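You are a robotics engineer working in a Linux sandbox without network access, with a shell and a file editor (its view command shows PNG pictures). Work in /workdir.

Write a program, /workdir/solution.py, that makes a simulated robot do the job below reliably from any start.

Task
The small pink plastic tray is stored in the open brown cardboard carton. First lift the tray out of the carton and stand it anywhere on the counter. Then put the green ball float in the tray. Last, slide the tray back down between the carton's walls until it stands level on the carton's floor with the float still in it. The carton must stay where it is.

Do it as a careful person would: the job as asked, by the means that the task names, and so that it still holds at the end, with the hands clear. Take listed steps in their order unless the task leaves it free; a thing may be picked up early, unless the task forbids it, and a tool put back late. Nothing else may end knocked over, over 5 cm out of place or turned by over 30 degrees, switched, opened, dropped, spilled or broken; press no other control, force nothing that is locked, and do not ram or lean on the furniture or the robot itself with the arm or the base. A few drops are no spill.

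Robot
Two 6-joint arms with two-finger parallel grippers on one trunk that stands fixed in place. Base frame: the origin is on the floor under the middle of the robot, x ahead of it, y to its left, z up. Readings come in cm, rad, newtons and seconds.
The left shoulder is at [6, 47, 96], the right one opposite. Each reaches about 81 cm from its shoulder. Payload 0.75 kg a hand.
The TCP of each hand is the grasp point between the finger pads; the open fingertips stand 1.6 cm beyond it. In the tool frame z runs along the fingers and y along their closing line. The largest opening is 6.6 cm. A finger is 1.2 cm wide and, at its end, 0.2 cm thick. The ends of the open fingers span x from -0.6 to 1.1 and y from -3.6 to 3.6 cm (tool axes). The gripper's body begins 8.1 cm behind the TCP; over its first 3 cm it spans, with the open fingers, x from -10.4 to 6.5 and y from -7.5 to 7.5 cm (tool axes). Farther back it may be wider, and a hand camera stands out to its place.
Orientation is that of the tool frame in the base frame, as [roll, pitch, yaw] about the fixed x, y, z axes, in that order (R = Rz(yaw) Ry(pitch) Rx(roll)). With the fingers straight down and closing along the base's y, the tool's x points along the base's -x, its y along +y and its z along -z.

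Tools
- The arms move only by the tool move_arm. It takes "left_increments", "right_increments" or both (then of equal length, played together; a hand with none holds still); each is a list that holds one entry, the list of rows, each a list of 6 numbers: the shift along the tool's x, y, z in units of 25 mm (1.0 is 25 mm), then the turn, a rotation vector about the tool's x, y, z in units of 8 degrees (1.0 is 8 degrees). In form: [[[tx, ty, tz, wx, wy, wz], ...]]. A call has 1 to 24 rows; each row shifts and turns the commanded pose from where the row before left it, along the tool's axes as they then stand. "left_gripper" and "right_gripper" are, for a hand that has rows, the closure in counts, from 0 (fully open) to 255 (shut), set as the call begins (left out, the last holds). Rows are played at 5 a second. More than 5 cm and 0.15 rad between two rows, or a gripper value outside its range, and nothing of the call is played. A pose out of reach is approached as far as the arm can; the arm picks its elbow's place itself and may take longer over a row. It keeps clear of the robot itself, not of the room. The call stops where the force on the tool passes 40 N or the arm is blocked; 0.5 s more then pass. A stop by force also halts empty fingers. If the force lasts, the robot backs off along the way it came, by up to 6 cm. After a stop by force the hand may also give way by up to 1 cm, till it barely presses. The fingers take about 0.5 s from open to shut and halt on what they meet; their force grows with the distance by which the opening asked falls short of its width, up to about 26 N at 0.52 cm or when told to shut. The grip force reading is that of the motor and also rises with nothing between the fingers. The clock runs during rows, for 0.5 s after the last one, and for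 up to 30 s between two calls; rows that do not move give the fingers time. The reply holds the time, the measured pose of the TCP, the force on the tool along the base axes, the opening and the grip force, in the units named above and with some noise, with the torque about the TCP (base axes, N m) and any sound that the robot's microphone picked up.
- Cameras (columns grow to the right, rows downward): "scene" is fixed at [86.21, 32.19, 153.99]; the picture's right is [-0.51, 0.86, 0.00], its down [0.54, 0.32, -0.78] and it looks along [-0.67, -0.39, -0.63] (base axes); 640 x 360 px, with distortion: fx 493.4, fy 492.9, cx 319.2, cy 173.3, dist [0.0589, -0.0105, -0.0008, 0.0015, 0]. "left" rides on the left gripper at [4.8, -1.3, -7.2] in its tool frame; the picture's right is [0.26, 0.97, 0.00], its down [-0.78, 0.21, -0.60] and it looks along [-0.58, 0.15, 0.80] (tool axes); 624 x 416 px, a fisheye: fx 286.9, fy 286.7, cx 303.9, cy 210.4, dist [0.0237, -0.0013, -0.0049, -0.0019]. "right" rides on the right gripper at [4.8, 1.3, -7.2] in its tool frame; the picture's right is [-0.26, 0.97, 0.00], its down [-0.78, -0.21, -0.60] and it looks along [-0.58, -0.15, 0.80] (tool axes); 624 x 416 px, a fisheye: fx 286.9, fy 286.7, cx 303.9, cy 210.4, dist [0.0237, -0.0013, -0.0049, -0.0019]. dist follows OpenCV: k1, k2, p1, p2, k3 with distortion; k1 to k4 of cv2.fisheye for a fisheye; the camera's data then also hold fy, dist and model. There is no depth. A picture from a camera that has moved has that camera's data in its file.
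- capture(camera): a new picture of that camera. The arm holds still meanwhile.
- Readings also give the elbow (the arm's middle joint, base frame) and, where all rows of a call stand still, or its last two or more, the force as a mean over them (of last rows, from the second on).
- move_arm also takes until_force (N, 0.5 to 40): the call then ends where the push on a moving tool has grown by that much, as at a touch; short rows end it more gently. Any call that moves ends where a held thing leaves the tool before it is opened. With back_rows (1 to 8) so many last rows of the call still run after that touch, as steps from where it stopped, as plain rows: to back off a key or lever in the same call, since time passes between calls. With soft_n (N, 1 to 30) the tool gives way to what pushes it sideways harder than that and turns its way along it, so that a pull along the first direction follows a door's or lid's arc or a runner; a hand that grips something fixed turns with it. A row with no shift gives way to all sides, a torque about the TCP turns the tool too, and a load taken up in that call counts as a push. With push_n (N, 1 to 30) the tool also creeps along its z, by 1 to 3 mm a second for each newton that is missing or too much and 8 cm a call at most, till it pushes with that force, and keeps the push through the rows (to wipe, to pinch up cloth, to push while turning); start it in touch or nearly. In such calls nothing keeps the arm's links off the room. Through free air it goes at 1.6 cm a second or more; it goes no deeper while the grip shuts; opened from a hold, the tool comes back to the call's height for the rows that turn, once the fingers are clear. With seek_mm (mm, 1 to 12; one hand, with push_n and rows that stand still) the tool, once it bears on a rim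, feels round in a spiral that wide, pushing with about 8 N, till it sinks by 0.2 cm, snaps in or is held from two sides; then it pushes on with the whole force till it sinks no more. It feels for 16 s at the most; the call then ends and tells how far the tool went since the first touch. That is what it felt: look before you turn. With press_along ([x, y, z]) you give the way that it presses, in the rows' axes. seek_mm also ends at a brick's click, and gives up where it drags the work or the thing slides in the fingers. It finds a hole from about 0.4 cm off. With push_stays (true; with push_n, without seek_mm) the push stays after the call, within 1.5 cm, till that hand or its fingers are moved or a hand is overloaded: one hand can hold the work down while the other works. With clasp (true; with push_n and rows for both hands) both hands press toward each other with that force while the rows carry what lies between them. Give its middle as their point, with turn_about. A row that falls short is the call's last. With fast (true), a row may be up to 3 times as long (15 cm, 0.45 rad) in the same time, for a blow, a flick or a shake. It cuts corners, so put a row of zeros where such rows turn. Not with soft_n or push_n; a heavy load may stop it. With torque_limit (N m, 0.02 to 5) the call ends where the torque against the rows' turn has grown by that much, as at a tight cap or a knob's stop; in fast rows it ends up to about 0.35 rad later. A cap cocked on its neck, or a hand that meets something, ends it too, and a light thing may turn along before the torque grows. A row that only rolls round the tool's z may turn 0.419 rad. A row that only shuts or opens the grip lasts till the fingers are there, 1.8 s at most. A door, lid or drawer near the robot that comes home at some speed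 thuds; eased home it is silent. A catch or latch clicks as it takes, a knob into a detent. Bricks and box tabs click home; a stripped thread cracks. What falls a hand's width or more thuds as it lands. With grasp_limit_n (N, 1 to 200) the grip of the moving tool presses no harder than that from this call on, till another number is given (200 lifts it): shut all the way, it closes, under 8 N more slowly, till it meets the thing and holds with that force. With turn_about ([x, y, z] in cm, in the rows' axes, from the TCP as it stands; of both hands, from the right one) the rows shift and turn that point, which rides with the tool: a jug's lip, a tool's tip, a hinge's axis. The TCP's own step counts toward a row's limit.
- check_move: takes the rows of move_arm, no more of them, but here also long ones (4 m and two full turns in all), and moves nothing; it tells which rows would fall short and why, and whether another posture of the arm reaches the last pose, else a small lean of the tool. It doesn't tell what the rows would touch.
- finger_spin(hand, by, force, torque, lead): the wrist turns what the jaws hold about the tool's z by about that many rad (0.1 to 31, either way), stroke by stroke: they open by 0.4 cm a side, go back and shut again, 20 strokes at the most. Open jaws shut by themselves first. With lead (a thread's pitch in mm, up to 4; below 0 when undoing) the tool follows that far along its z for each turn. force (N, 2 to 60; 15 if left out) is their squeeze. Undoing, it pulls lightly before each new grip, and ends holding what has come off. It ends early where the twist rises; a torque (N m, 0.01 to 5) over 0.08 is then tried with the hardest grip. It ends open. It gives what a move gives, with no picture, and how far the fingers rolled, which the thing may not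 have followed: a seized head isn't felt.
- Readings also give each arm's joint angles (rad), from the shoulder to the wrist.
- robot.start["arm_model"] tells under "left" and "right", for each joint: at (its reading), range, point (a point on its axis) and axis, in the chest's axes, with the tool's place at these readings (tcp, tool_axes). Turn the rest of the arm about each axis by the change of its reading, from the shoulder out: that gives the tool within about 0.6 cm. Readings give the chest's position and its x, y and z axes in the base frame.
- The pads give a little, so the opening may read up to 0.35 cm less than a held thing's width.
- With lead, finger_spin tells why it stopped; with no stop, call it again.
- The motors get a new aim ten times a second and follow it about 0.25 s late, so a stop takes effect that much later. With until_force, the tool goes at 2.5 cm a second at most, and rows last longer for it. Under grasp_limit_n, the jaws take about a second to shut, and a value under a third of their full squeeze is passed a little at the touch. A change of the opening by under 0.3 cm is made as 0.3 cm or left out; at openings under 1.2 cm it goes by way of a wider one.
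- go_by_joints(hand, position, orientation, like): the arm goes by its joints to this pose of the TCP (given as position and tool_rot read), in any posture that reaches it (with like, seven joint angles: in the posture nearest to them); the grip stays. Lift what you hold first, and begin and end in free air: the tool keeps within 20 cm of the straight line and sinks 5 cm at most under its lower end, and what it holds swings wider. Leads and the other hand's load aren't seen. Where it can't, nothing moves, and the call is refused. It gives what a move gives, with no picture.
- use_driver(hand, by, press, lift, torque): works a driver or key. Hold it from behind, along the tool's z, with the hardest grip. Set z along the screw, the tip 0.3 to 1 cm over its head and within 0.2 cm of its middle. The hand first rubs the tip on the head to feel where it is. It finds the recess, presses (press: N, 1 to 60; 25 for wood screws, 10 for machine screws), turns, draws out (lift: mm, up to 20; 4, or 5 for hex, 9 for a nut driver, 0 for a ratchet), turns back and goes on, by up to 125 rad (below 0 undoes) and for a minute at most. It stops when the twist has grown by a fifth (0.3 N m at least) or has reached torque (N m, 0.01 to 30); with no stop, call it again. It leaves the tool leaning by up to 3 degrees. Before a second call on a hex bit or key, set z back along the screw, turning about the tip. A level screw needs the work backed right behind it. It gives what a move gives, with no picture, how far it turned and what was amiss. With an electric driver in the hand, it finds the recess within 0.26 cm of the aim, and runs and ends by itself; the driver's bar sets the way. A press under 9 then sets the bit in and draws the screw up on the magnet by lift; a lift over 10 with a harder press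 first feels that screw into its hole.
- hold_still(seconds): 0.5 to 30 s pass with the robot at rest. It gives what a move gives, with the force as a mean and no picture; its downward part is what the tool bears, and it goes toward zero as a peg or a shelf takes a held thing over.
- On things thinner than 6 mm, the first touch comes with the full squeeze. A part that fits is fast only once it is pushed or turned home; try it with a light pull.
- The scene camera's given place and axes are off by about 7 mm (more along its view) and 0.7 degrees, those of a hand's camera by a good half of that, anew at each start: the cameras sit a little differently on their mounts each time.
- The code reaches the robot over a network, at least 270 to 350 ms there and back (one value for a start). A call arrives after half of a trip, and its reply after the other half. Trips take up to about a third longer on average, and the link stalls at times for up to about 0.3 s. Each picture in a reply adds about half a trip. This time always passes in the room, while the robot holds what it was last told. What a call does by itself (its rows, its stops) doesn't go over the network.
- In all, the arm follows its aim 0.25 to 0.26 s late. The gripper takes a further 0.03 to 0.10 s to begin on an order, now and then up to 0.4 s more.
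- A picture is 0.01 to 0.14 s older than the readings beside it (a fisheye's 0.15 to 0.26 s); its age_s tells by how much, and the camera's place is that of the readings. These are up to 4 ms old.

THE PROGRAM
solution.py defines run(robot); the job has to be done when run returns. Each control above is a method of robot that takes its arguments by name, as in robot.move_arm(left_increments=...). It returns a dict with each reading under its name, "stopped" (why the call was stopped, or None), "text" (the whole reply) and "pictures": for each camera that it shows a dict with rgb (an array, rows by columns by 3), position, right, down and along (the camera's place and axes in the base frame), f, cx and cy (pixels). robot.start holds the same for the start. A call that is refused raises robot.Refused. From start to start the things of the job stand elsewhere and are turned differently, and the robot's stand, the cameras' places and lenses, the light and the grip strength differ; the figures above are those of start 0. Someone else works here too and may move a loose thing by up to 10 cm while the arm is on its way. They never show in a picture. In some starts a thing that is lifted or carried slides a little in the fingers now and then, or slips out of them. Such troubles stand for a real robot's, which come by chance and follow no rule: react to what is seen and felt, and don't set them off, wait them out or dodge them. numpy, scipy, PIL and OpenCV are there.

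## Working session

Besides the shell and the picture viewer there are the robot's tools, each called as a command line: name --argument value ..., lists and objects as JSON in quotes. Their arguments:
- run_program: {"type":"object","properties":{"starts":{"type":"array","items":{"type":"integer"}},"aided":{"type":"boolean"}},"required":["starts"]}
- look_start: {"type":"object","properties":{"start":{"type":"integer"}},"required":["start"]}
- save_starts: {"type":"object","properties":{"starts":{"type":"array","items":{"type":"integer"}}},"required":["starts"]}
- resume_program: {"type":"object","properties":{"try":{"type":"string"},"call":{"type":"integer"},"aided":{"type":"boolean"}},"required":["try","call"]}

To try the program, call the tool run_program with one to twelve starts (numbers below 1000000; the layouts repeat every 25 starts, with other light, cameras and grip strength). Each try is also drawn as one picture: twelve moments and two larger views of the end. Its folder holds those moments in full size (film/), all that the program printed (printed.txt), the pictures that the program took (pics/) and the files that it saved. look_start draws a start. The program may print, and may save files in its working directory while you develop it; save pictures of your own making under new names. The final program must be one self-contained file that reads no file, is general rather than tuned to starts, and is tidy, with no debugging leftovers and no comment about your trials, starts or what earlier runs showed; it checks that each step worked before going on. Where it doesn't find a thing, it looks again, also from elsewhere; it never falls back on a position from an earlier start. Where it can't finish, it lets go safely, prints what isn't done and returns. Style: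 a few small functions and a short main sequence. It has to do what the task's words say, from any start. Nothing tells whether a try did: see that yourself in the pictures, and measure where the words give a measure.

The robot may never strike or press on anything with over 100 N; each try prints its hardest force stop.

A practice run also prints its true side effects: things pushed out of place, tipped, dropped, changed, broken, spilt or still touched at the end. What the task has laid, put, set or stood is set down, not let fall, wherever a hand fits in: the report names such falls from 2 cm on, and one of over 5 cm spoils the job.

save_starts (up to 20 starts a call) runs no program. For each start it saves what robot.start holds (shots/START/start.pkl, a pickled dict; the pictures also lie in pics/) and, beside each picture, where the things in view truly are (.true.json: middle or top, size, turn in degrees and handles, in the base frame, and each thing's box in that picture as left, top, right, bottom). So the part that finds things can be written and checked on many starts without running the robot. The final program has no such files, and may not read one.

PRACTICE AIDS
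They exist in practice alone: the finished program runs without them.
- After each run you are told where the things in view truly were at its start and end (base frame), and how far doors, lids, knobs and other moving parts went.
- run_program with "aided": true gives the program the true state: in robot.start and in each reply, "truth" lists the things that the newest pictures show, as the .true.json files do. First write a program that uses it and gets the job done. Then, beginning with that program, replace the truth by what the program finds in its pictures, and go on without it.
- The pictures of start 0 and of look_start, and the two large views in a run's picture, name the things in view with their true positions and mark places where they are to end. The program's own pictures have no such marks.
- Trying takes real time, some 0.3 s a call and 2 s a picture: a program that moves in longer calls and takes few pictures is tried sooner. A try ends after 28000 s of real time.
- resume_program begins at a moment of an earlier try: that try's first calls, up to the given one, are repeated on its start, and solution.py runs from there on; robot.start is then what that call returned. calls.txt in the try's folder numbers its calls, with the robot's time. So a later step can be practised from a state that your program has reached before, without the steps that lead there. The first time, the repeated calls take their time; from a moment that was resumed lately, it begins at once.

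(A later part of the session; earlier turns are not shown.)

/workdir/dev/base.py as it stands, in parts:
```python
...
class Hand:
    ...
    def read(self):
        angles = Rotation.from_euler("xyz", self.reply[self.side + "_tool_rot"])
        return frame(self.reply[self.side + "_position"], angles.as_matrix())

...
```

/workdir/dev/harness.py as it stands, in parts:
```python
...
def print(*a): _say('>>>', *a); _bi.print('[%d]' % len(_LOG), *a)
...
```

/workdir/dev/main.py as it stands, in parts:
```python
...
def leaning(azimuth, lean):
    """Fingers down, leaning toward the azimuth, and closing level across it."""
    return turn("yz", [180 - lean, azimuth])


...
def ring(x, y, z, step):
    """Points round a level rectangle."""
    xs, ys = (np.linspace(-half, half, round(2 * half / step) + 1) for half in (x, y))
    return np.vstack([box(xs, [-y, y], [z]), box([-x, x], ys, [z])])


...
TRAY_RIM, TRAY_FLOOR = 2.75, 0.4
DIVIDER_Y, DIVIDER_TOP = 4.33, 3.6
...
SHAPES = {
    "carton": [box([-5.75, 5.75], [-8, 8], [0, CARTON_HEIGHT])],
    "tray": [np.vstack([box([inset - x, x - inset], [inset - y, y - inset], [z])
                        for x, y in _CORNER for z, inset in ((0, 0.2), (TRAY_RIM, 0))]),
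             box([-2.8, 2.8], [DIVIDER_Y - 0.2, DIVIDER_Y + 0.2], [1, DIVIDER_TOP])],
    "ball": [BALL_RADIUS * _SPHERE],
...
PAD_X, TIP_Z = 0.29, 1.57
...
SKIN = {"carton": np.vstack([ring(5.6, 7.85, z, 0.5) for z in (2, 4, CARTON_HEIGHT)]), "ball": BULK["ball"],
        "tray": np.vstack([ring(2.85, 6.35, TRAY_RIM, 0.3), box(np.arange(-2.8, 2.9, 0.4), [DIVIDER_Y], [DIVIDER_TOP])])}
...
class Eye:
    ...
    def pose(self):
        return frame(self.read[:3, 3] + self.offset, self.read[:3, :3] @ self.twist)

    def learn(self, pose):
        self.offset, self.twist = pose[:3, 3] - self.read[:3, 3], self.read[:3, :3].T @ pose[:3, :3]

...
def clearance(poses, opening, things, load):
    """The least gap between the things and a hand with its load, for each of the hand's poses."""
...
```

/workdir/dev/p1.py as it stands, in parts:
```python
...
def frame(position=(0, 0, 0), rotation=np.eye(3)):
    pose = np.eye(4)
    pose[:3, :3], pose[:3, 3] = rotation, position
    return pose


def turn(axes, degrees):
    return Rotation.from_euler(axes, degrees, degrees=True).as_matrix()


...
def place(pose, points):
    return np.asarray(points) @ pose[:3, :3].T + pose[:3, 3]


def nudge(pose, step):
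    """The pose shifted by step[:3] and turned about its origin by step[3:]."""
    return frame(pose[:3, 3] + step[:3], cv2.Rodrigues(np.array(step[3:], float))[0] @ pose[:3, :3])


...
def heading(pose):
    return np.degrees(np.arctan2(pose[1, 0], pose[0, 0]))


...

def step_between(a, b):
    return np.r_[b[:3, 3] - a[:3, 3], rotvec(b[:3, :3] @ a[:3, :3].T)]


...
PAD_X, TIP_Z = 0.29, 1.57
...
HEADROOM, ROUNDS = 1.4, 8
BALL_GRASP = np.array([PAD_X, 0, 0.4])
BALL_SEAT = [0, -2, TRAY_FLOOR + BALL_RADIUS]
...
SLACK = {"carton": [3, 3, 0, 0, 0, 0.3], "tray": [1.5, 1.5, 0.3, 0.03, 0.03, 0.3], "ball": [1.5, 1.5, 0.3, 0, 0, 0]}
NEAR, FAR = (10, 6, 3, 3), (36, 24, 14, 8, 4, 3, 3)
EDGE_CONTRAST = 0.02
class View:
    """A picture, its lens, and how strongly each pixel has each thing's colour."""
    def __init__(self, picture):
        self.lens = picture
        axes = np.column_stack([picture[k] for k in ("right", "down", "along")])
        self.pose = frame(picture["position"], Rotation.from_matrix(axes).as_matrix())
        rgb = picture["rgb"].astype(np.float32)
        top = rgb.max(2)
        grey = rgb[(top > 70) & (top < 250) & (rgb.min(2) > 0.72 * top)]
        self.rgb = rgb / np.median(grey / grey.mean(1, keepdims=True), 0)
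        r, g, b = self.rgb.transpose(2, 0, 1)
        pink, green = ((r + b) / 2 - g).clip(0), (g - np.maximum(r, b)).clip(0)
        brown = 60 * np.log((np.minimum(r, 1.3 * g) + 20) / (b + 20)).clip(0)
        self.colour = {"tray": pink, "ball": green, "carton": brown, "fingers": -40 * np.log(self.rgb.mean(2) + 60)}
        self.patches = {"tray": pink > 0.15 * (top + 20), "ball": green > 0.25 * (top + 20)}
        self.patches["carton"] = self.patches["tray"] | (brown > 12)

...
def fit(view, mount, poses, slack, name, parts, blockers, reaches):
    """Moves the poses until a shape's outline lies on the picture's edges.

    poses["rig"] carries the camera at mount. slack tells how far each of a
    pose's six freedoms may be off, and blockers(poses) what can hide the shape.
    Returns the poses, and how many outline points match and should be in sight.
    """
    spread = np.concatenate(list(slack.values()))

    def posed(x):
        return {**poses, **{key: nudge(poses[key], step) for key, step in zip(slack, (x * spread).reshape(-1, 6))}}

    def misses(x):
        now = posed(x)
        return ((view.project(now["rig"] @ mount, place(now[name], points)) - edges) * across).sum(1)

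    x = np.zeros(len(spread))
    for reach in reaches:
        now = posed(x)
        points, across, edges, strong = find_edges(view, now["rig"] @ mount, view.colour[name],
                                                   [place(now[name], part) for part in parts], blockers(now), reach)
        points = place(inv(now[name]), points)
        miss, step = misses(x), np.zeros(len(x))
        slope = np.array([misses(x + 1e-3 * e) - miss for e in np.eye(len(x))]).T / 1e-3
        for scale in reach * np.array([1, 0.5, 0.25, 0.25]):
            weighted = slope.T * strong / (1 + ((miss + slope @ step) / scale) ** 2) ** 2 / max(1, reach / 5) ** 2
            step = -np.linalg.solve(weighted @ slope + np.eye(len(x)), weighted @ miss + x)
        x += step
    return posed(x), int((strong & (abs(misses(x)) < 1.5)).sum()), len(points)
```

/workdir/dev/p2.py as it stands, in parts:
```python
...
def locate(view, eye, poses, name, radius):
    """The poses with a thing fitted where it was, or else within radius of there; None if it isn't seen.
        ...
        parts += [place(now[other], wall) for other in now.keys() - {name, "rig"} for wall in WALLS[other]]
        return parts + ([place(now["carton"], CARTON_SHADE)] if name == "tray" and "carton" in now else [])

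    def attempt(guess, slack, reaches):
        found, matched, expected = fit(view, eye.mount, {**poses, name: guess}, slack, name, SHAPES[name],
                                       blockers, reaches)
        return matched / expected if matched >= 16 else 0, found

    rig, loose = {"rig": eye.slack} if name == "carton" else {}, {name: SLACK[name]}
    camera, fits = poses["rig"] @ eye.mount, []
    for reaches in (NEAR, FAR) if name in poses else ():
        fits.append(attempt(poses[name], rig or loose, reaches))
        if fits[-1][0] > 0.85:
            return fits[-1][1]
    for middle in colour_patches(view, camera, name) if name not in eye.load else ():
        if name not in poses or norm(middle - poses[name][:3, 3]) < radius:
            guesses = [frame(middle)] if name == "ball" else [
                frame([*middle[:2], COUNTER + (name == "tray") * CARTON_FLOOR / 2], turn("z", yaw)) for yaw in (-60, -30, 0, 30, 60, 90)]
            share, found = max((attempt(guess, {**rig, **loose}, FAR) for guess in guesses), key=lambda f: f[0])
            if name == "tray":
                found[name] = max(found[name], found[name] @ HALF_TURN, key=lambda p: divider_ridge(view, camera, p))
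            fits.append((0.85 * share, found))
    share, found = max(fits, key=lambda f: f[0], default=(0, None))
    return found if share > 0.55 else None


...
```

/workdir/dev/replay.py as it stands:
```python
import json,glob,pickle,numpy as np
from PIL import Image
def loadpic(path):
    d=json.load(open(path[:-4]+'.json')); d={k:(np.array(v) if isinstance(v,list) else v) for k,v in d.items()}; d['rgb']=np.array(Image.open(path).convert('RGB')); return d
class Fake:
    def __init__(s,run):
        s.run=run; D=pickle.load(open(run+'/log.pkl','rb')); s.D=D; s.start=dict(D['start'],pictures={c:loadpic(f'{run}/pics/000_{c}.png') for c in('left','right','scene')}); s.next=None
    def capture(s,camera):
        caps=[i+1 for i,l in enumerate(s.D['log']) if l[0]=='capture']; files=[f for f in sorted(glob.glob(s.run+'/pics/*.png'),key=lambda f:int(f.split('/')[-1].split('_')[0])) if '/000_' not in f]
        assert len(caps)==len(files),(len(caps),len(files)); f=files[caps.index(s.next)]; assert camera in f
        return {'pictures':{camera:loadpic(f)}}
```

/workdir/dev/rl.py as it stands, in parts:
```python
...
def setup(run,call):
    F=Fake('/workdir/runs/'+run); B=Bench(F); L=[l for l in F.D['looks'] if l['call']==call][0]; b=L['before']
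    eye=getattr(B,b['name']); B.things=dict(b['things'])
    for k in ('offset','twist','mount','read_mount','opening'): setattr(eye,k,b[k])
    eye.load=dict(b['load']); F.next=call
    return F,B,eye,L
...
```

View /tmp/a.png

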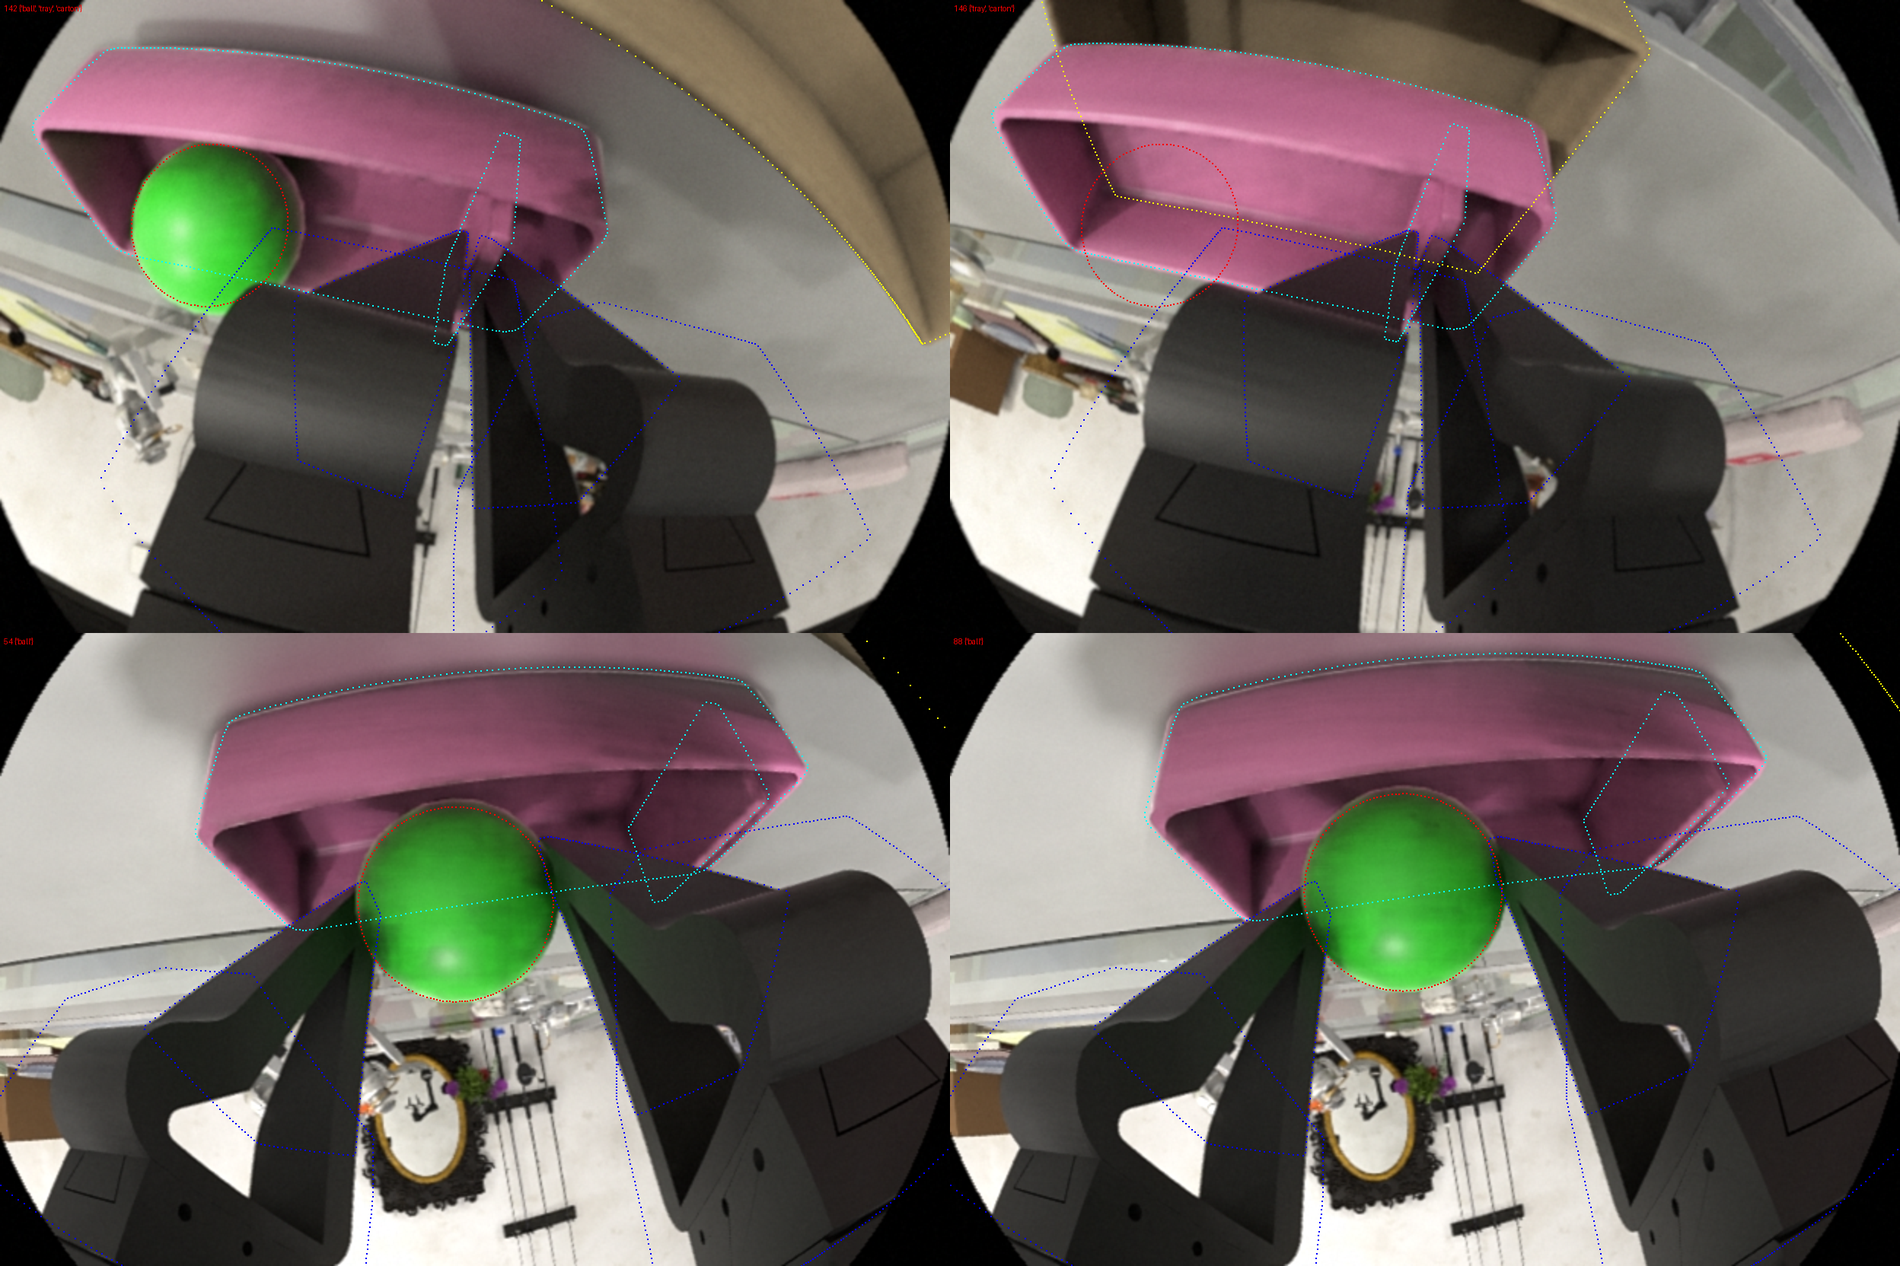

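```bash
cd /workdir; cut -c1-175 runs/007_start11/trace.txt | grep -v -- '---- \[(0, 0), (0, 0)\]' | awk '/== fill_tray/{p=1} p' | head -120; echo; grep -n -B9 'Trouble' runs/007_start23/trace.txt | cut -c1-175
```

```text
== fill_tray
== approach tray
[74] go right x2 [ 50.36 -33.8   99.  ] az 51 lean 38 err [ 0.13 -0.12  0.15] spare 19.9 open 4.06
[75] go right x1 [ 43.11 -12.09  99.  ] az -7 lean 30 err [-0.12  0.01 -0.18] spare 11.7 open 4.06
[76] look right off [ 0.58 -0.61 -0.12] [ 1.6  2.  -1. ] edge -7.6
      carton ---- [(1, 7), (1, 7), 8, (1, 48)]
      tray   seen [(147, 155)] [ -3.2  -16.81   1.29] yaw 1.6 tilt 3.4  ERR [-0.7  -0.41 -0.51] true yaw 1.0 tilt 0
      ball   seen [(144, 156)] [ -2.53 -18.6    5.75] inhand [0.76 0.02 0.8 ] [0. 0. 0.]  ERR [-0.63 -0.3  -0.25]
[77] go right x1 [ 42.54 -12.3   98.81] az -7 lean 27 err [-0.06  0.12 -0.08] spare 11.5 open 4.06
[78] look right off [ 0.59 -0.38  0.05] [ 0.3  1.6 -1.1] edge -7.6
      carton seen [(32, 39), (32, 39), 8, (0, 74)] [45.52  6.52 92.  ] -0.6
      tray   seen [(149, 157)] [ -3.15 -16.42   1.54] yaw 2.5 tilt 3.0  ERR [-0.65 -0.02 -0.26] true yaw 1.0 tilt 0
      ball   seen [(146, 156)] [ -3.13 -18.46   5.83] inhand [0.77 0.02 0.8 ] [0. 0. 0.]  ERR [-0.63  0.04  0.03]
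[79] go right x1 [ 42.62 -11.93  96.47] az -4 lean 27 err [ 0.05 -0.18  0.13] spare 12.4 open 4.06
[80] look right off [ 0.59 -0.38  0.05] [ 0.3  1.6 -1.1] edge -7.6
      carton ---- [(0, 0), (0, 0), 8, (0, 33)]
      tray   seen [(120, 134)] [ -2.98 -16.52   1.5 ] yaw 2.1 tilt 3.0  ERR [-0.48 -0.12 -0.3 ] true yaw 1.0 tilt 0
      ball   seen [(126, 151), (126, 151)] [ -2.78 -18.66   3.37] inhand [ 0.69 -0.01  0.9 ] [0. 0. 0.]  ERR [-0.48 -0.06 -0.03]
[81] go right x1 [ 42.66 -11.99  94.99] az -5 lean 27 err [0.05 0.14 0.69] spare 12.8 open 4.06
== let_go
[82] grip right 4.9 -> 4.86
[83] go right x1 [ 39.48 -11.63 101.89] az -4 lean 28 err [-0.21  0.02 -0.52] spare 11.6 open 4.86
[84] grip right 6.6 -> 6.56
[85] look right off [ 0.59 -0.38  0.04] [ 0.4  1.6 -1.1] edge -7.6
      carton seen [(26, 44), (26, 44), 8, (0, 73)] [45.52  6.52 92.  ] -0.6
      tray   seen [(171, 185)] [ -3.21 -16.24   1.3 ] yaw 2.7 tilt 3.5  ERR [-0.81  0.06 -0.5 ] true yaw 1.0 tilt 0
      ball   seen [(72, 78)] [ -3.44 -18.19   2.31]  ERR [-0.94  0.11 -0.19]
[87] go right x2 [ 32.   -30.56 111.99] az 0 lean 0 err [ 0.15 -0.05 -0.27] spare 13.8 open 6.56
== return_tray
== pick_up tray
[88] grip left 1.6 -> 1.58
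== approach tray
[89] go left x1 [ 37.54  -5.6  103.32] az 3 lean 27 err [ 0.08 -0.1   0.02] spare -1.7 open 1.58
[90] look left off [ 0.56 -0.92 -0.08] [-0.5 -2.   2.5] edge -7.6
      carton seen [(106, 115)] [45.52  6.52 92.  ] -0.6
      tray   seen [(170, 190)] [ -2.35 -16.44   1.76] yaw 1.2 tilt 0.6  ERR [ 0.05 -0.14 -0.04] true yaw 1.0 tilt 0
      ball   seen [(76, 77)] [ -2.67 -18.37   2.75]  ERR [-0.17 -0.07  0.25]
[92] go left x2 [ 38.44  -5.78 103.65] az 0 lean 29 err [0.05 0.02 0.06] spare -1.4 open 1.58
[93] look left off [ 0.49 -0.96 -0.03] [-0.3 -2.1  2.7] edge -7.6
      carton seen [(121, 130)] [45.52  6.52 92.  ] -0.6
      tray   seen [(172, 182)] [ -2.38 -16.45   1.8 ] yaw 1.0 tilt 0.4  ERR [ 0.02 -0.15 -0.  ] true yaw 1.0 tilt 0
      ball   seen [(79, 82)] [ -2.67 -18.38   2.79]  ERR [-0.17 -0.08  0.29]
[95] go left x2 [40.84 -5.65 98.81] az -0 lean 30 err [ 0.11  0.13 -0.01] spare -0.3 open 1.58
[96] look left off [ 0.53 -0.95 -0.01] [-0.2 -2.2  2.7] edge -7.6
      carton seen [(113, 121)] [45.52  6.52 92.  ] -0.6
      tray   seen [(170, 189)] [ -2.42 -16.46   1.85] yaw 1.2 tilt 0.3  ERR [-0.02 -0.16  0.05] true yaw 1.0 tilt 0
      ball   seen [(61, 74), (61, 74), 3, (61, 80)] [ -2.71 -18.39   2.82]  ERR [-0.21 -0.09  0.32]
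[97] go left x1 [42.34 -5.59 95.74] az 0 lean 30 err [-0.12 -0.04 -0.25] spare 0.1 open 1.58
[98] grip left 0 -> 0.29
[99] go left x1 [42.28 -5.68 97.26] az -2 lean 31 err [ 0.11 -0.05 -0.35] spare -0.1 open 0.29
[100] look left off [ 0.58 -0.97 -0.12] [-0.4 -1.9  2.8] edge -7.6
      carton seen [(68, 75)] [45.52  6.52 92.  ] -0.6
      tray   seen [(150, 169)] [ -2.73 -16.74   3.48] yaw 3.3 tilt 3.6 inhand [ 1.46 -4.28  2.95] [-6.   0.5 -0.7]  ERR [-0.33 -0.24  0.48] true yaw 0.0 tilt 1
      ball   seen [(61, 67)] [ -2.51 -18.71   3.87] inhand [ 0.17 -6.41  1.22] [0. 0. 0.]  ERR [ 0.09 -0.31  0.07]
== approach carton
[102] go left x2 [ 42.43  -5.72 102.  ] az -3 lean 31 err [-0.02 -0.12  0.36] spare -1.4 open 0.29
[104] go left x2 [ 45.62  10.97 102.  ] az -12 lean 31 err [ 0.08  0.11 -0.  ] spare 10.6 open 0.29
[105] look left off [ 0.58 -0.84  0.02] [-0.2 -1.7  3.1] edge -7.6
      carton seen [(34, 35)] [45.52  6.52 92.  ] -0.6
      tray   seen [(155, 171)] [-0.11  0.07  9.29] yaw 0.6 tilt 2.6 inhand [ 1.49 -4.31  2.67] [-8.8 -0.2 -0.9]  ERR [-0.81 -0.03  0.69] true yaw -5.0 tilt 4
      ball   seen [(58, 66)] [ 0.18 -1.86  9.57] inhand [ 0.15 -6.45  1.25] [0. 0. 0.]  ERR [-0.12 -0.16  0.07]
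[106] go left x1 [45.94 11.06 96.1 ] az -18 lean 31 err [-0.1  -0.02  0.33] spare 13.4 open 0.29
[107] look left off [ 0.79 -0.93  0.06] [-0.4 -1.5  3.8] edge -7.6
      carton seen [(117, 117)] [45.52  6.52 92.  ] -0.6
      tray   seen [(51, 61), (49, 59)] [ 0.12 -0.35  3.52] yaw 1.9 tilt 1.1 inhand [ 1.58 -4.37  2.92] [-10.3  -1.4  -2.7]  ERR [-0.58 -0.25  0.62] true yaw -5.0 tilt 6
      ball   seen [(59, 74), (42, 81)] [ 0.47 -2.2   3.96] inhand [ 0.16 -6.46  1.45] [0. 0. 0.]  ERR [ 0.07 -0.3   0.06]
[108] go left x1 [46.15 11.15 94.81] az -22 lean 30 err [-0.02 -0.49  1.33] spare 14.1 open 0.42
== let_go
[109] grip left 1.4 -> 1.41
[110] go left x1 [ 42.89  12.43 100.86] az -22 lean 30 err [-0.05  0.25 -0.27] spare 14.4 open 1.42
[111] grip left 4 -> 4.02
[112] look left off [ 1.21 -2.36  0.07] [-2.8 -2.3 -0.7] edge -7.6
      carton seen [(130, 136)] [45.52  6.52 92.  ] -0.6
      tray   seen [(94, 94)] [ 0.22 -0.31  2.23] yaw -11.4 tilt 0.3  ERR [ 0.02 -0.01  0.03] true yaw -16.0 tilt 0
      ball   seen [(20, 99), (68, 77)] [-0.75 -1.9   3.27]  ERR [-0.05 -0.    0.37]
[113] go left x1 [ 43.1   11.16 101.  ] az -16 lean 30 err [ 0.13 -0.12  0.27] spare 14.4 open 4.02
[115] go left x2 [ 32.    30.54 111.99] az 0 lean 0 err [ 0.07  0.14 -0.27] spare 14.6 open 4.02
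>>> Done: the tray stands in the carton with the ball in it.
cpu 15.5

100-[55] look right off [-1.12  0.25  1.  ] [-1.7 -0.6  3.4] edge -6.2
101-      carton ---- [(12, 12), (12, 12), 8, (0, 187)]
102-      tray   seen [(104, 172), (109, 162), 8, (109, 162)] [12.48 -6.15  2.17] yaw 0.4 tilt 1.9  ERR [-0.02  0.05  0.37] true yaw 0.0 tilt 0
103-      ball   seen [(148, 148)] [12.79 -8.03  5.34] inhand [0.87 0.02 1.29] [0. 0. 0.]  ERR [-0.21  0.07  0.64]
104-[57] go right x2 [50.13 -0.93 97.68] az 29 lean 31 err [ 0.01 -0.12 -0.3 ] spare 2.8 open 4.06
105-[58] look right off [-1.05 -0.1   0.63] [-1.8 -0.6  3.9] edge -6.2
106-      carton seen [(19, 19)] [37.59  7.18 92.  ] -0.1
107-      tray   ---- [(84, 181), (84, 181), 8, (86, 181)]
108-      ball   seen [(127, 139)] [12.69 -8.58  3.42] inhand [ 0.79 -0.01  1.38] [0. 0. 0.]  ERR [-0.01 -0.28  0.32]
109:>>> Trouble: the tray is not where it was.
--
131-== fill_tray
132-== pick_up ball
133-[75] grip right 6.6 -> 6.59
134-== approach ball
135-[77] go right x2 [ 39.93 -13.84 102.95] az 44 lean 30 err [0.08 0.02 0.06] spare 15.1 open 6.59
136-[78] look right off [-1.08 -0.02  0.83] [-2.2 -2.1  4.5] edge -6.2
137-      carton seen [(80, 80)] [37.59  7.18 92.  ] -0.1
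138-      tray   seen [(72, 89), (72, 89), 8, (72, 89)] [12.64 -6.25  1.8 ] yaw 0.7 tilt 0.5  ERR [ 0.14 -0.05 -0.  ] true yaw 0.0 tilt 0
139-      ball   ---- [(0, 93), (0, 93)]
140:>>> Trouble: the ball is not where it was.
--
193-[107] look right off [-1.88 -0.    0.53] [-0.2 -3.2  6. ] edge -6.2
194-      carton ---- [(0, 0), (0, 0), 8, (0, 163)]
195-      tray   seen [(98, 160), (100, 192), 8, (99, 190)] [12.24 -6.31  2.01] yaw -3.4 tilt 4.0  ERR [-0.26 -0.11  0.21] true yaw 0.0 tilt 0
196-      ball   seen [(162, 162)] [12.02 -8.43  6.34] inhand [0.58 0.01 0.27] [0. 0. 0.]  ERR [-0.88 -0.13  0.44]
197-[108] go right x1 [49.97 -1.04 96.47] az 13 lean 33 err [-0.07 -0.07  0.08] spare 1.1 open 4.06
198-[109] look right off [-1.88 -0.    0.53] [-0.2 -3.2  6. ] edge -6.2
199-      carton ---- [(0, 21), (0, 21), 8, (5, 183)]
200-      tray   ---- [(74, 145), (74, 145), 8, (76, 177)]
201-      ball   seen [(147, 163)] [12.2  -8.33  4.  ] inhand [ 0.49 -0.03  0.36] [0. 0. 0.]  ERR [-0.8  -0.23  0.4 ]
202:>>> Trouble: the tray is not where it was.
```

```bash
cd /workdir; sed -n '139,145p' runs/007_start14/calls.txt; cat > solution.py <<'E'
import numpy as np
def show(r):
    print(r['time'], r['left_position'], r['left_grip_width'], r['left_grasp_force'], r['left_force'], [(t['name'][:4],t.get('centre'),t.get('tilt')) for t in r.get('truth') or [] if t['name'] in('ball float','pink desk tray')])
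def run(robot):
    for i in range(12):
        show(robot.move_arm(left_increments=[[[-0.32/6,0.004,-0.5/6,0,0,0]]*2]))
E
```

```text
139 225.6 s move_arm
140 227.4 s move_arm
141 228.9 s move_arm
142 229.4 s capture
143 231.6 s move_arm
144 234.1 s move_arm
145 235.4 s move_arm
```

resume_program --try "007_start14" --call 142 --aided true

```text
start 14: the program ran to its end; ended at 245 s after 12 calls; force stops 0; side effects: none; picture: runs/008_start14/film.png
truly, at the start (base frame, cm): pink desk tray middle [36.2, 12.0, 94.2], turned -90.0 degrees; glass counter top [76.5, 0.0, 92.0], turned -90.0 degrees; ball float middle [43.5, -3.9, 94.1], turned -40.0 degrees; line carton top [36.2, 12.0, 92.4], turned 0.0 degrees; open line carton middle [36.2, 12.0, 94.7], turned 0.0 degrees
truly, at the end (base frame, cm): pink desk tray middle [49.9, 5.7, 93.8], turned -74.0 degrees; ball float middle [50.9, 3.8, 94.5], turned -57.0 degrees; line carton top [36.2, 12.0, 92.4], turned 0.0 degrees; open line carton middle [36.2, 12.0, 94.7], turned 0.0 degrees; steel washer dish middle [68.0, -35.0, 92.7], turned -90.0 degrees; twisted tissue middle [90.3, -2.1, 92.8]
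230.8 [48.67, 9.51, 98.03] 0.29 26.0 [-1.9, 1.7, -10.4] [('pink', [49.5, 5.7, 95.8], 1), ('ball', [50.3, 3.9, 96.5], 1)]
232.1 [48.69, 9.49, 98.51] 0.29 26.3 [-2.2, 1.5, -9.4] [('pink', [49.5, 5.6, 96.2], 1), ('ball', [50.3, 3.8, 97.0], 1)]
233.4 [48.67, 9.48, 98.87] 0.29 26.5 [0.4, 1.6, -10.2] [('pink', [49.5, 5.7, 96.6], 1), ('ball', [50.3, 3.9, 97.3], 1)]
234.8 [48.69, 9.49, 99.42] 0.0 20.8 [-2.3, 0.9, 0.3] [('pink', [49.9, 5.7, 93.8], 0), ('ball', [50.9, 3.8, 94.5], 0)]
236.1 [48.66, 9.55, 99.48] 0.0 20.7 [-11.1, 14.1, -6.8] [('pink', [49.9, 5.7, 93.8], 0), ('ball', [50.9, 3.8, 94.5], 0)]
237.4 [48.65, 9.54, 99.78] 0.0 20.7 [-8.4, 12.1, -7.4] [('pink', [49.9, 5.7, 93.8], 0), ('ball', [50.9, 3.8, 94.5], 0)]
238.7 [48.68, 9.55, 100.41] 0.0 20.3 [-10.5, 14.9, -9.3] [('pink', [49.9, 5.7, 93.8], 0), ('ball', [50.9, 3.8, 94.5], 0)]
239.9 [48.73, 9.48, 100.95] 0.0 20.6 [-11.8, 16.4, -7.7] [('pink', [49.9, 5.7, 93.8], 0), ('ball', [50.9, 3.8, 94.5], 0)]
241.2 [48.69, 9.49, 101.4] 0.0 20.2 [-11.7, 14.7, -9.0] [('pink', [49.9, 5.7, 93.8], 0), ('ball', [50.9, 3.8, 94.5], 0)]
242.5 [48.71, 9.43, 101.97] 0.0 20.4 [-12.4, 14.9, -8.8] [('pink', [49.9, 5.7, 93.8], 0), ('ball', [50.9, 3.8, 94.5], 0)]
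243.8 [48.71, 9.49, 102.37] 0.0 20.4 [-11.6, 15.8, -8.8] [('pink', [49.9, 5.7, 93.8], 0), ('ball', [50.9, 3.8, 94.5], 0)]
245.0 [48.66, 9.52, 102.81] 0.0 20.4 [-11.4, 14.2, -8.7] [('pink', [49.9, 5.7, 93.8], 0), ('ball', [50.9, 3.8, 94.5], 0)]
```

```bash
cd /workdir/dev; python - <<'E'
s=open('p1.py').read()
s=s.replace('''        return {**poses, **{key: nudge(poses[key], step) for key, step in zip(slack, (x * spread).reshape(-1, 6))}}''',
'''        steps = (x * spread).reshape(-1, 6)
        return {**poses, **{key: poses[key] @ nudge(np.eye(4), step) for key, step in zip(slack, steps)}}''')
s=s.replace('''slack tells how far each of a
    pose's six freedoms may be off, and''','''slack tells how far a pose may
    be off along and about its own axes, and''')
s=s.replace('''NEAR, FAR =''','''HELD_SLACK = {"tray": [0.6, 0.03, 0.6, 0.004, 0.06, 0.004], "ball": [0.6, 0.6, 0.6, 0, 0, 0]}
NEAR, FAR =''')
s=s.replace("BALL_GRASP = np.array([PAD_X, 0, 0.4])","BALL_GRASP = np.array([0.1, 0, 0.1])")
s=s.replace('''def step_between''','''def levelled(pose):
    return frame(pose[:3, 3], turn("z", heading(pose)))


def step_between''')
s=s.replace("pink, green = ((r + b) / 2 - g).clip(0), (g - np.maximum(r, b)).clip(0)","pink, green = ((r + b) / 2 - g).clip(0), (g - np.maximum(r, b)).clip(0)")
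open('p1.py','w').write(s)
s=open('p2.py').read()
s=s.replace('''    rig, loose = {"rig": eye.slack} if name == "carton" else {}, {name: SLACK[name]}
''','''    rig = {"rig": eye.slack} if name == "carton" else {}
    loose = {name: (HELD_SLACK if name in eye.load else SLACK)[name]}
''')
s=s.replace('''            fits.append((0.85 * share, found))
    share, found = max(fits, key=lambda f: f[0], default=(0, None))
    return found if share > 0.55 else None''','''            fits.append((0.85 * share * (share > 0.65), found))
    share, found = max(fits, key=lambda f: f[0], default=(0, None))
    return found if share > (0.42 if name == "tray" else 0.55) else None''')
open('p2.py','w').write(s)
E
cat > t_ball.py <<'E'
from rl import *
import collections
V0=View.__init__
def variant(k):
    def init(s,p):
        V0(s,p); r,g,b=s.rgb.transpose(2,0,1)
        if k==1: s.colour['ball']=g-(r+b)/2
        if k==2: s.colour['ball']=60*np.log((g+20)/((r+b)/2+20))
        if k==3: s.colour['ball']=60*np.log((g+20)/((r+b)/2+20)).clip(None,.4)
        if k==4: s.colour['ball']=(g-(r+b)/2).clip(None,30)
    View.__init__=init
for k in range(5):
    variant(k); R=collections.defaultdict(list)
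    for run in ('007_start0','007_start2','007_start5','007_start11','007_start23'):
        D=pickle.load(open('../runs/'+run+'/log.pkl','rb'))
        for L in D['looks']:
            if 'ball' not in L['seen'] or L['before']['name']=='scene' or 'ball' not in L['truth']: continue
            F,B,eye,_=setup(run,L['call']); v=eye.capture(); eye.learn(L['rig']); T=L['truth']
            if 'carton' not in T or 'tray' not in T: continue
            poses={**L['things'],'rig':eye.pose}; eye.load={}
            ref=place(poses['tray'],[0,0,1.8])+np.array(T['ball']['centre'])-T['tray']['centre']
            intray=norm(ref-poses['tray'][:3,3])<5; held='ball' in L['before']['load'] and eye.name=='right'
            if not intray and not held: continue
            if 'tray' not in L['seen'] or 'tray' in L['before']['load']: continue
            poses['ball']=frame(ref); f=locate(v,eye,poses,'ball',5)
            if f: R['held' if held else 'intray'].append(np.r_[f['ball'][:3,3]-ref,(f['ball'][:3,3]-ref)@(ref-(eye.pose@eye.mount)[:3,3])/norm(ref-(eye.pose@eye.mount)[:3,3])])
    print(k,{c:(len(v),np.median(v,0),np.std(v,0)) for c,v in R.items()})
E
python t_ball.py
```

```text
0 {'held': (22, array([-0.22,  0.02,  0.27, -0.34]), array([0.4 , 0.16, 0.15, 0.35])), 'intray': (24, array([-0.13,  0.  ,  0.26, -0.27]), array([0.28, 0.22, 0.18, 0.4 ]))}
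1 {'held': (22, array([-0.3 ,  0.06,  0.3 , -0.41]), array([0.36, 0.17, 0.15, 0.31])), 'intray': (24, array([-0.34,  0.1 ,  0.44, -0.57]), array([0.09, 0.06, 0.07, 0.11]))}
2 {'held': (22, array([-0.31,  0.04,  0.27, -0.4 ]), array([0.39, 0.15, 0.15, 0.33])), 'intray': (24, array([-0.32,  0.04,  0.44, -0.56]), array([0.1 , 0.07, 0.1 , 0.14]))}
3 {'held': (22, array([-0.36,  0.05,  0.33, -0.49]), array([0.39, 0.18, 0.15, 0.34])), 'intray': (24, array([-0.55,  0.12,  0.63, -0.82]), array([0.15, 0.15, 0.13, 0.22]))}
4 {'held': (22, array([-0.44,  0.07,  0.4 , -0.59]), array([0.39, 0.21, 0.15, 0.33])), 'intray': (24, array([-0.63,  0.2 ,  0.75, -1.01]), array([0.15, 0.12, 0.14, 0.21]))}
```

```bash
cd /workdir/dev; cat > t_ball.py <<'E'
from rl import *
import collections
V0=View.__init__
def init(s,p):
    V0(s,p); r,g,b=s.rgb.transpose(2,0,1); s.colour['ball']=g-(r+b)/2
View.__init__=init
for rad in (2.1,2.18):
    SHAPES['ball']=[rad*_SPHERE]; R=collections.defaultdict(list)
    for run in ('007_start0','007_start2','007_start5','007_start11','007_start23'):
        D=pickle.load(open('../runs/'+run+'/log.pkl','rb'))
        for L in D['looks']:
            if 'ball' not in L['seen'] or L['before']['name']=='scene' or 'ball' not in L['truth']: continue
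            F,B,eye,_=setup(run,L['call']); v=eye.capture(); eye.learn(L['rig']); T=L['truth']
            if 'carton' not in T or 'tray' not in T: continue
            poses={**L['things'],'rig':eye.pose}; eye.load={}
            ref=place(poses['tray'],[0,0,1.8])+np.array(T['ball']['centre'])-T['tray']['centre']
            intray=norm(ref-poses['tray'][:3,3])<5; held='ball' in L['before']['load'] and eye.name=='right'
            if not intray and not held:
                if 'carton' not in L['seen']: continue
                ref=place(poses['carton'],np.array(T['ball']['centre'])-[*T['carton']['centre'][:2],92])
            elif 'tray' not in L['seen'] or 'tray' in L['before']['load']: continue
            poses['ball']=frame(ref); f=locate(v,eye,poses,'ball',5); ray=ref-(eye.pose@eye.mount)[:3,3]
            if f: R['held' if held else 'intray' if intray else 'counter'].append(np.r_[f['ball'][:3,3]-ref,(f['ball'][:3,3]-ref)@ray/norm(ray),(inv(eye.pose)@f['ball'])[1,3]*held])
    print(rad); [print('  ',c,len(v),np.median(v,0),np.std(v,0)) for c,v in R.items()]
E
python t_ball.py
```

```text
Traceback (most recent call last):
  File "/workdir/dev/t_ball.py", line 8, in <module>
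    SHAPES['ball']=[rad*_SPHERE]; R=collections.defaultdict(list)
                        ^^^^^^^
NameError: name '_SPHERE' is not defined
```

```bash
cd /workdir/dev; sed -i 's/^import collections/import collections\nfrom rl import _SPHERE/' t_ball.py; python t_ball.py
```

```text
2.1
   counter 33 [-0.24 -0.36  0.39 -0.58  0.  ] [0.33 0.17 0.19 0.36 0.  ]
   held 22 [-0.3   0.06  0.3  -0.41  0.03] [0.36 0.17 0.15 0.31 0.03]
   intray 24 [-0.34  0.1   0.44 -0.57  0.  ] [0.09 0.06 0.07 0.11 0.  ]
2.18
   counter 33 [ 0.14 -0.1   0.01 -0.03  0.  ] [0.35 0.23 0.18 0.37 0.  ]
   held 22 [-0.01  0.02  0.1  -0.08 -0.02] [0.38 0.11 0.15 0.32 0.01]
   intray 24 [ 0.06 -0.04  0.07 -0.    0.  ] [0.08 0.06 0.06 0.1  0.  ]
```

```bash
cd /workdir/dev; cat > t_cl.py <<'E'
from rl import *
SKIN['tray']=ring(2.8,6.3,TRAY_RIM,.2)
SKIN['carton']=np.vstack([ring(5.45,7.7,z,.2) for z in (4,5.5)])
for lean in (30,20):
  for z in (2.2,1.9,1.6,1.3):
    g=(frame([0,0,.4])@frame([0,DIVIDER_Y,z],leaning(0,lean))@frame([-PAD_X,0,-TIP_Z]))[None]
    print(lean,z,[(o,round(clearance(g+frame([50,0,0])-np.eye(4),o,{'carton':frame([50,0,0])},{})[0],2),round(clearance(g+frame([50,0,0])-np.eye(4),o,{'tray':frame([50,0,.4])},{})[0],2)) for o in (1.6,1.4,1.2,.3)])
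E
python t_cl.py | sed 's/np.float64//g'
```

```text
30 2.2 [(1.6, (0.35), (0.38)), (1.4, (0.35), (0.45)), (1.2, (0.35), (0.54)), (0.3, (0.72), (0.86))]
30 1.9 [(1.6, (0.08), (0.25)), (1.4, (0.17), (0.33)), (1.2, (0.27), (0.4)), (0.3, (0.55), (0.74))]
30 1.6 [(1.6, (0.07), (0.12)), (1.4, (0.17), (0.21)), (1.2, (0.26), (0.28)), (0.3, (0.26), (0.6))]
30 1.3 [(1.6, (0.01), (0.01)), (1.4, (0.01), (0.07)), (1.2, (0.01), (0.16)), (0.3, (0.01), (0.5))]
20 2.2 [(1.6, (0.69), (0.46)), (1.4, (0.78), (0.56)), (1.2, (0.84), (0.64)), (0.3, (0.94), (1.01))]
20 1.9 [(1.6, (0.58), (0.35)), (1.4, (0.64), (0.45)), (1.2, (0.66), (0.51)), (0.3, (0.72), (0.87))]
20 1.6 [(1.6, (0.38), (0.25)), (1.4, (0.38), (0.31)), (1.2, (0.38), (0.4)), (0.3, (0.72), (0.77))]
20 1.3 [(1.6, (0.09), (0.14)), (1.4, (0.17), (0.2)), (1.2, (0.27), (0.29)), (0.3, (0.72), (0.66))]
```

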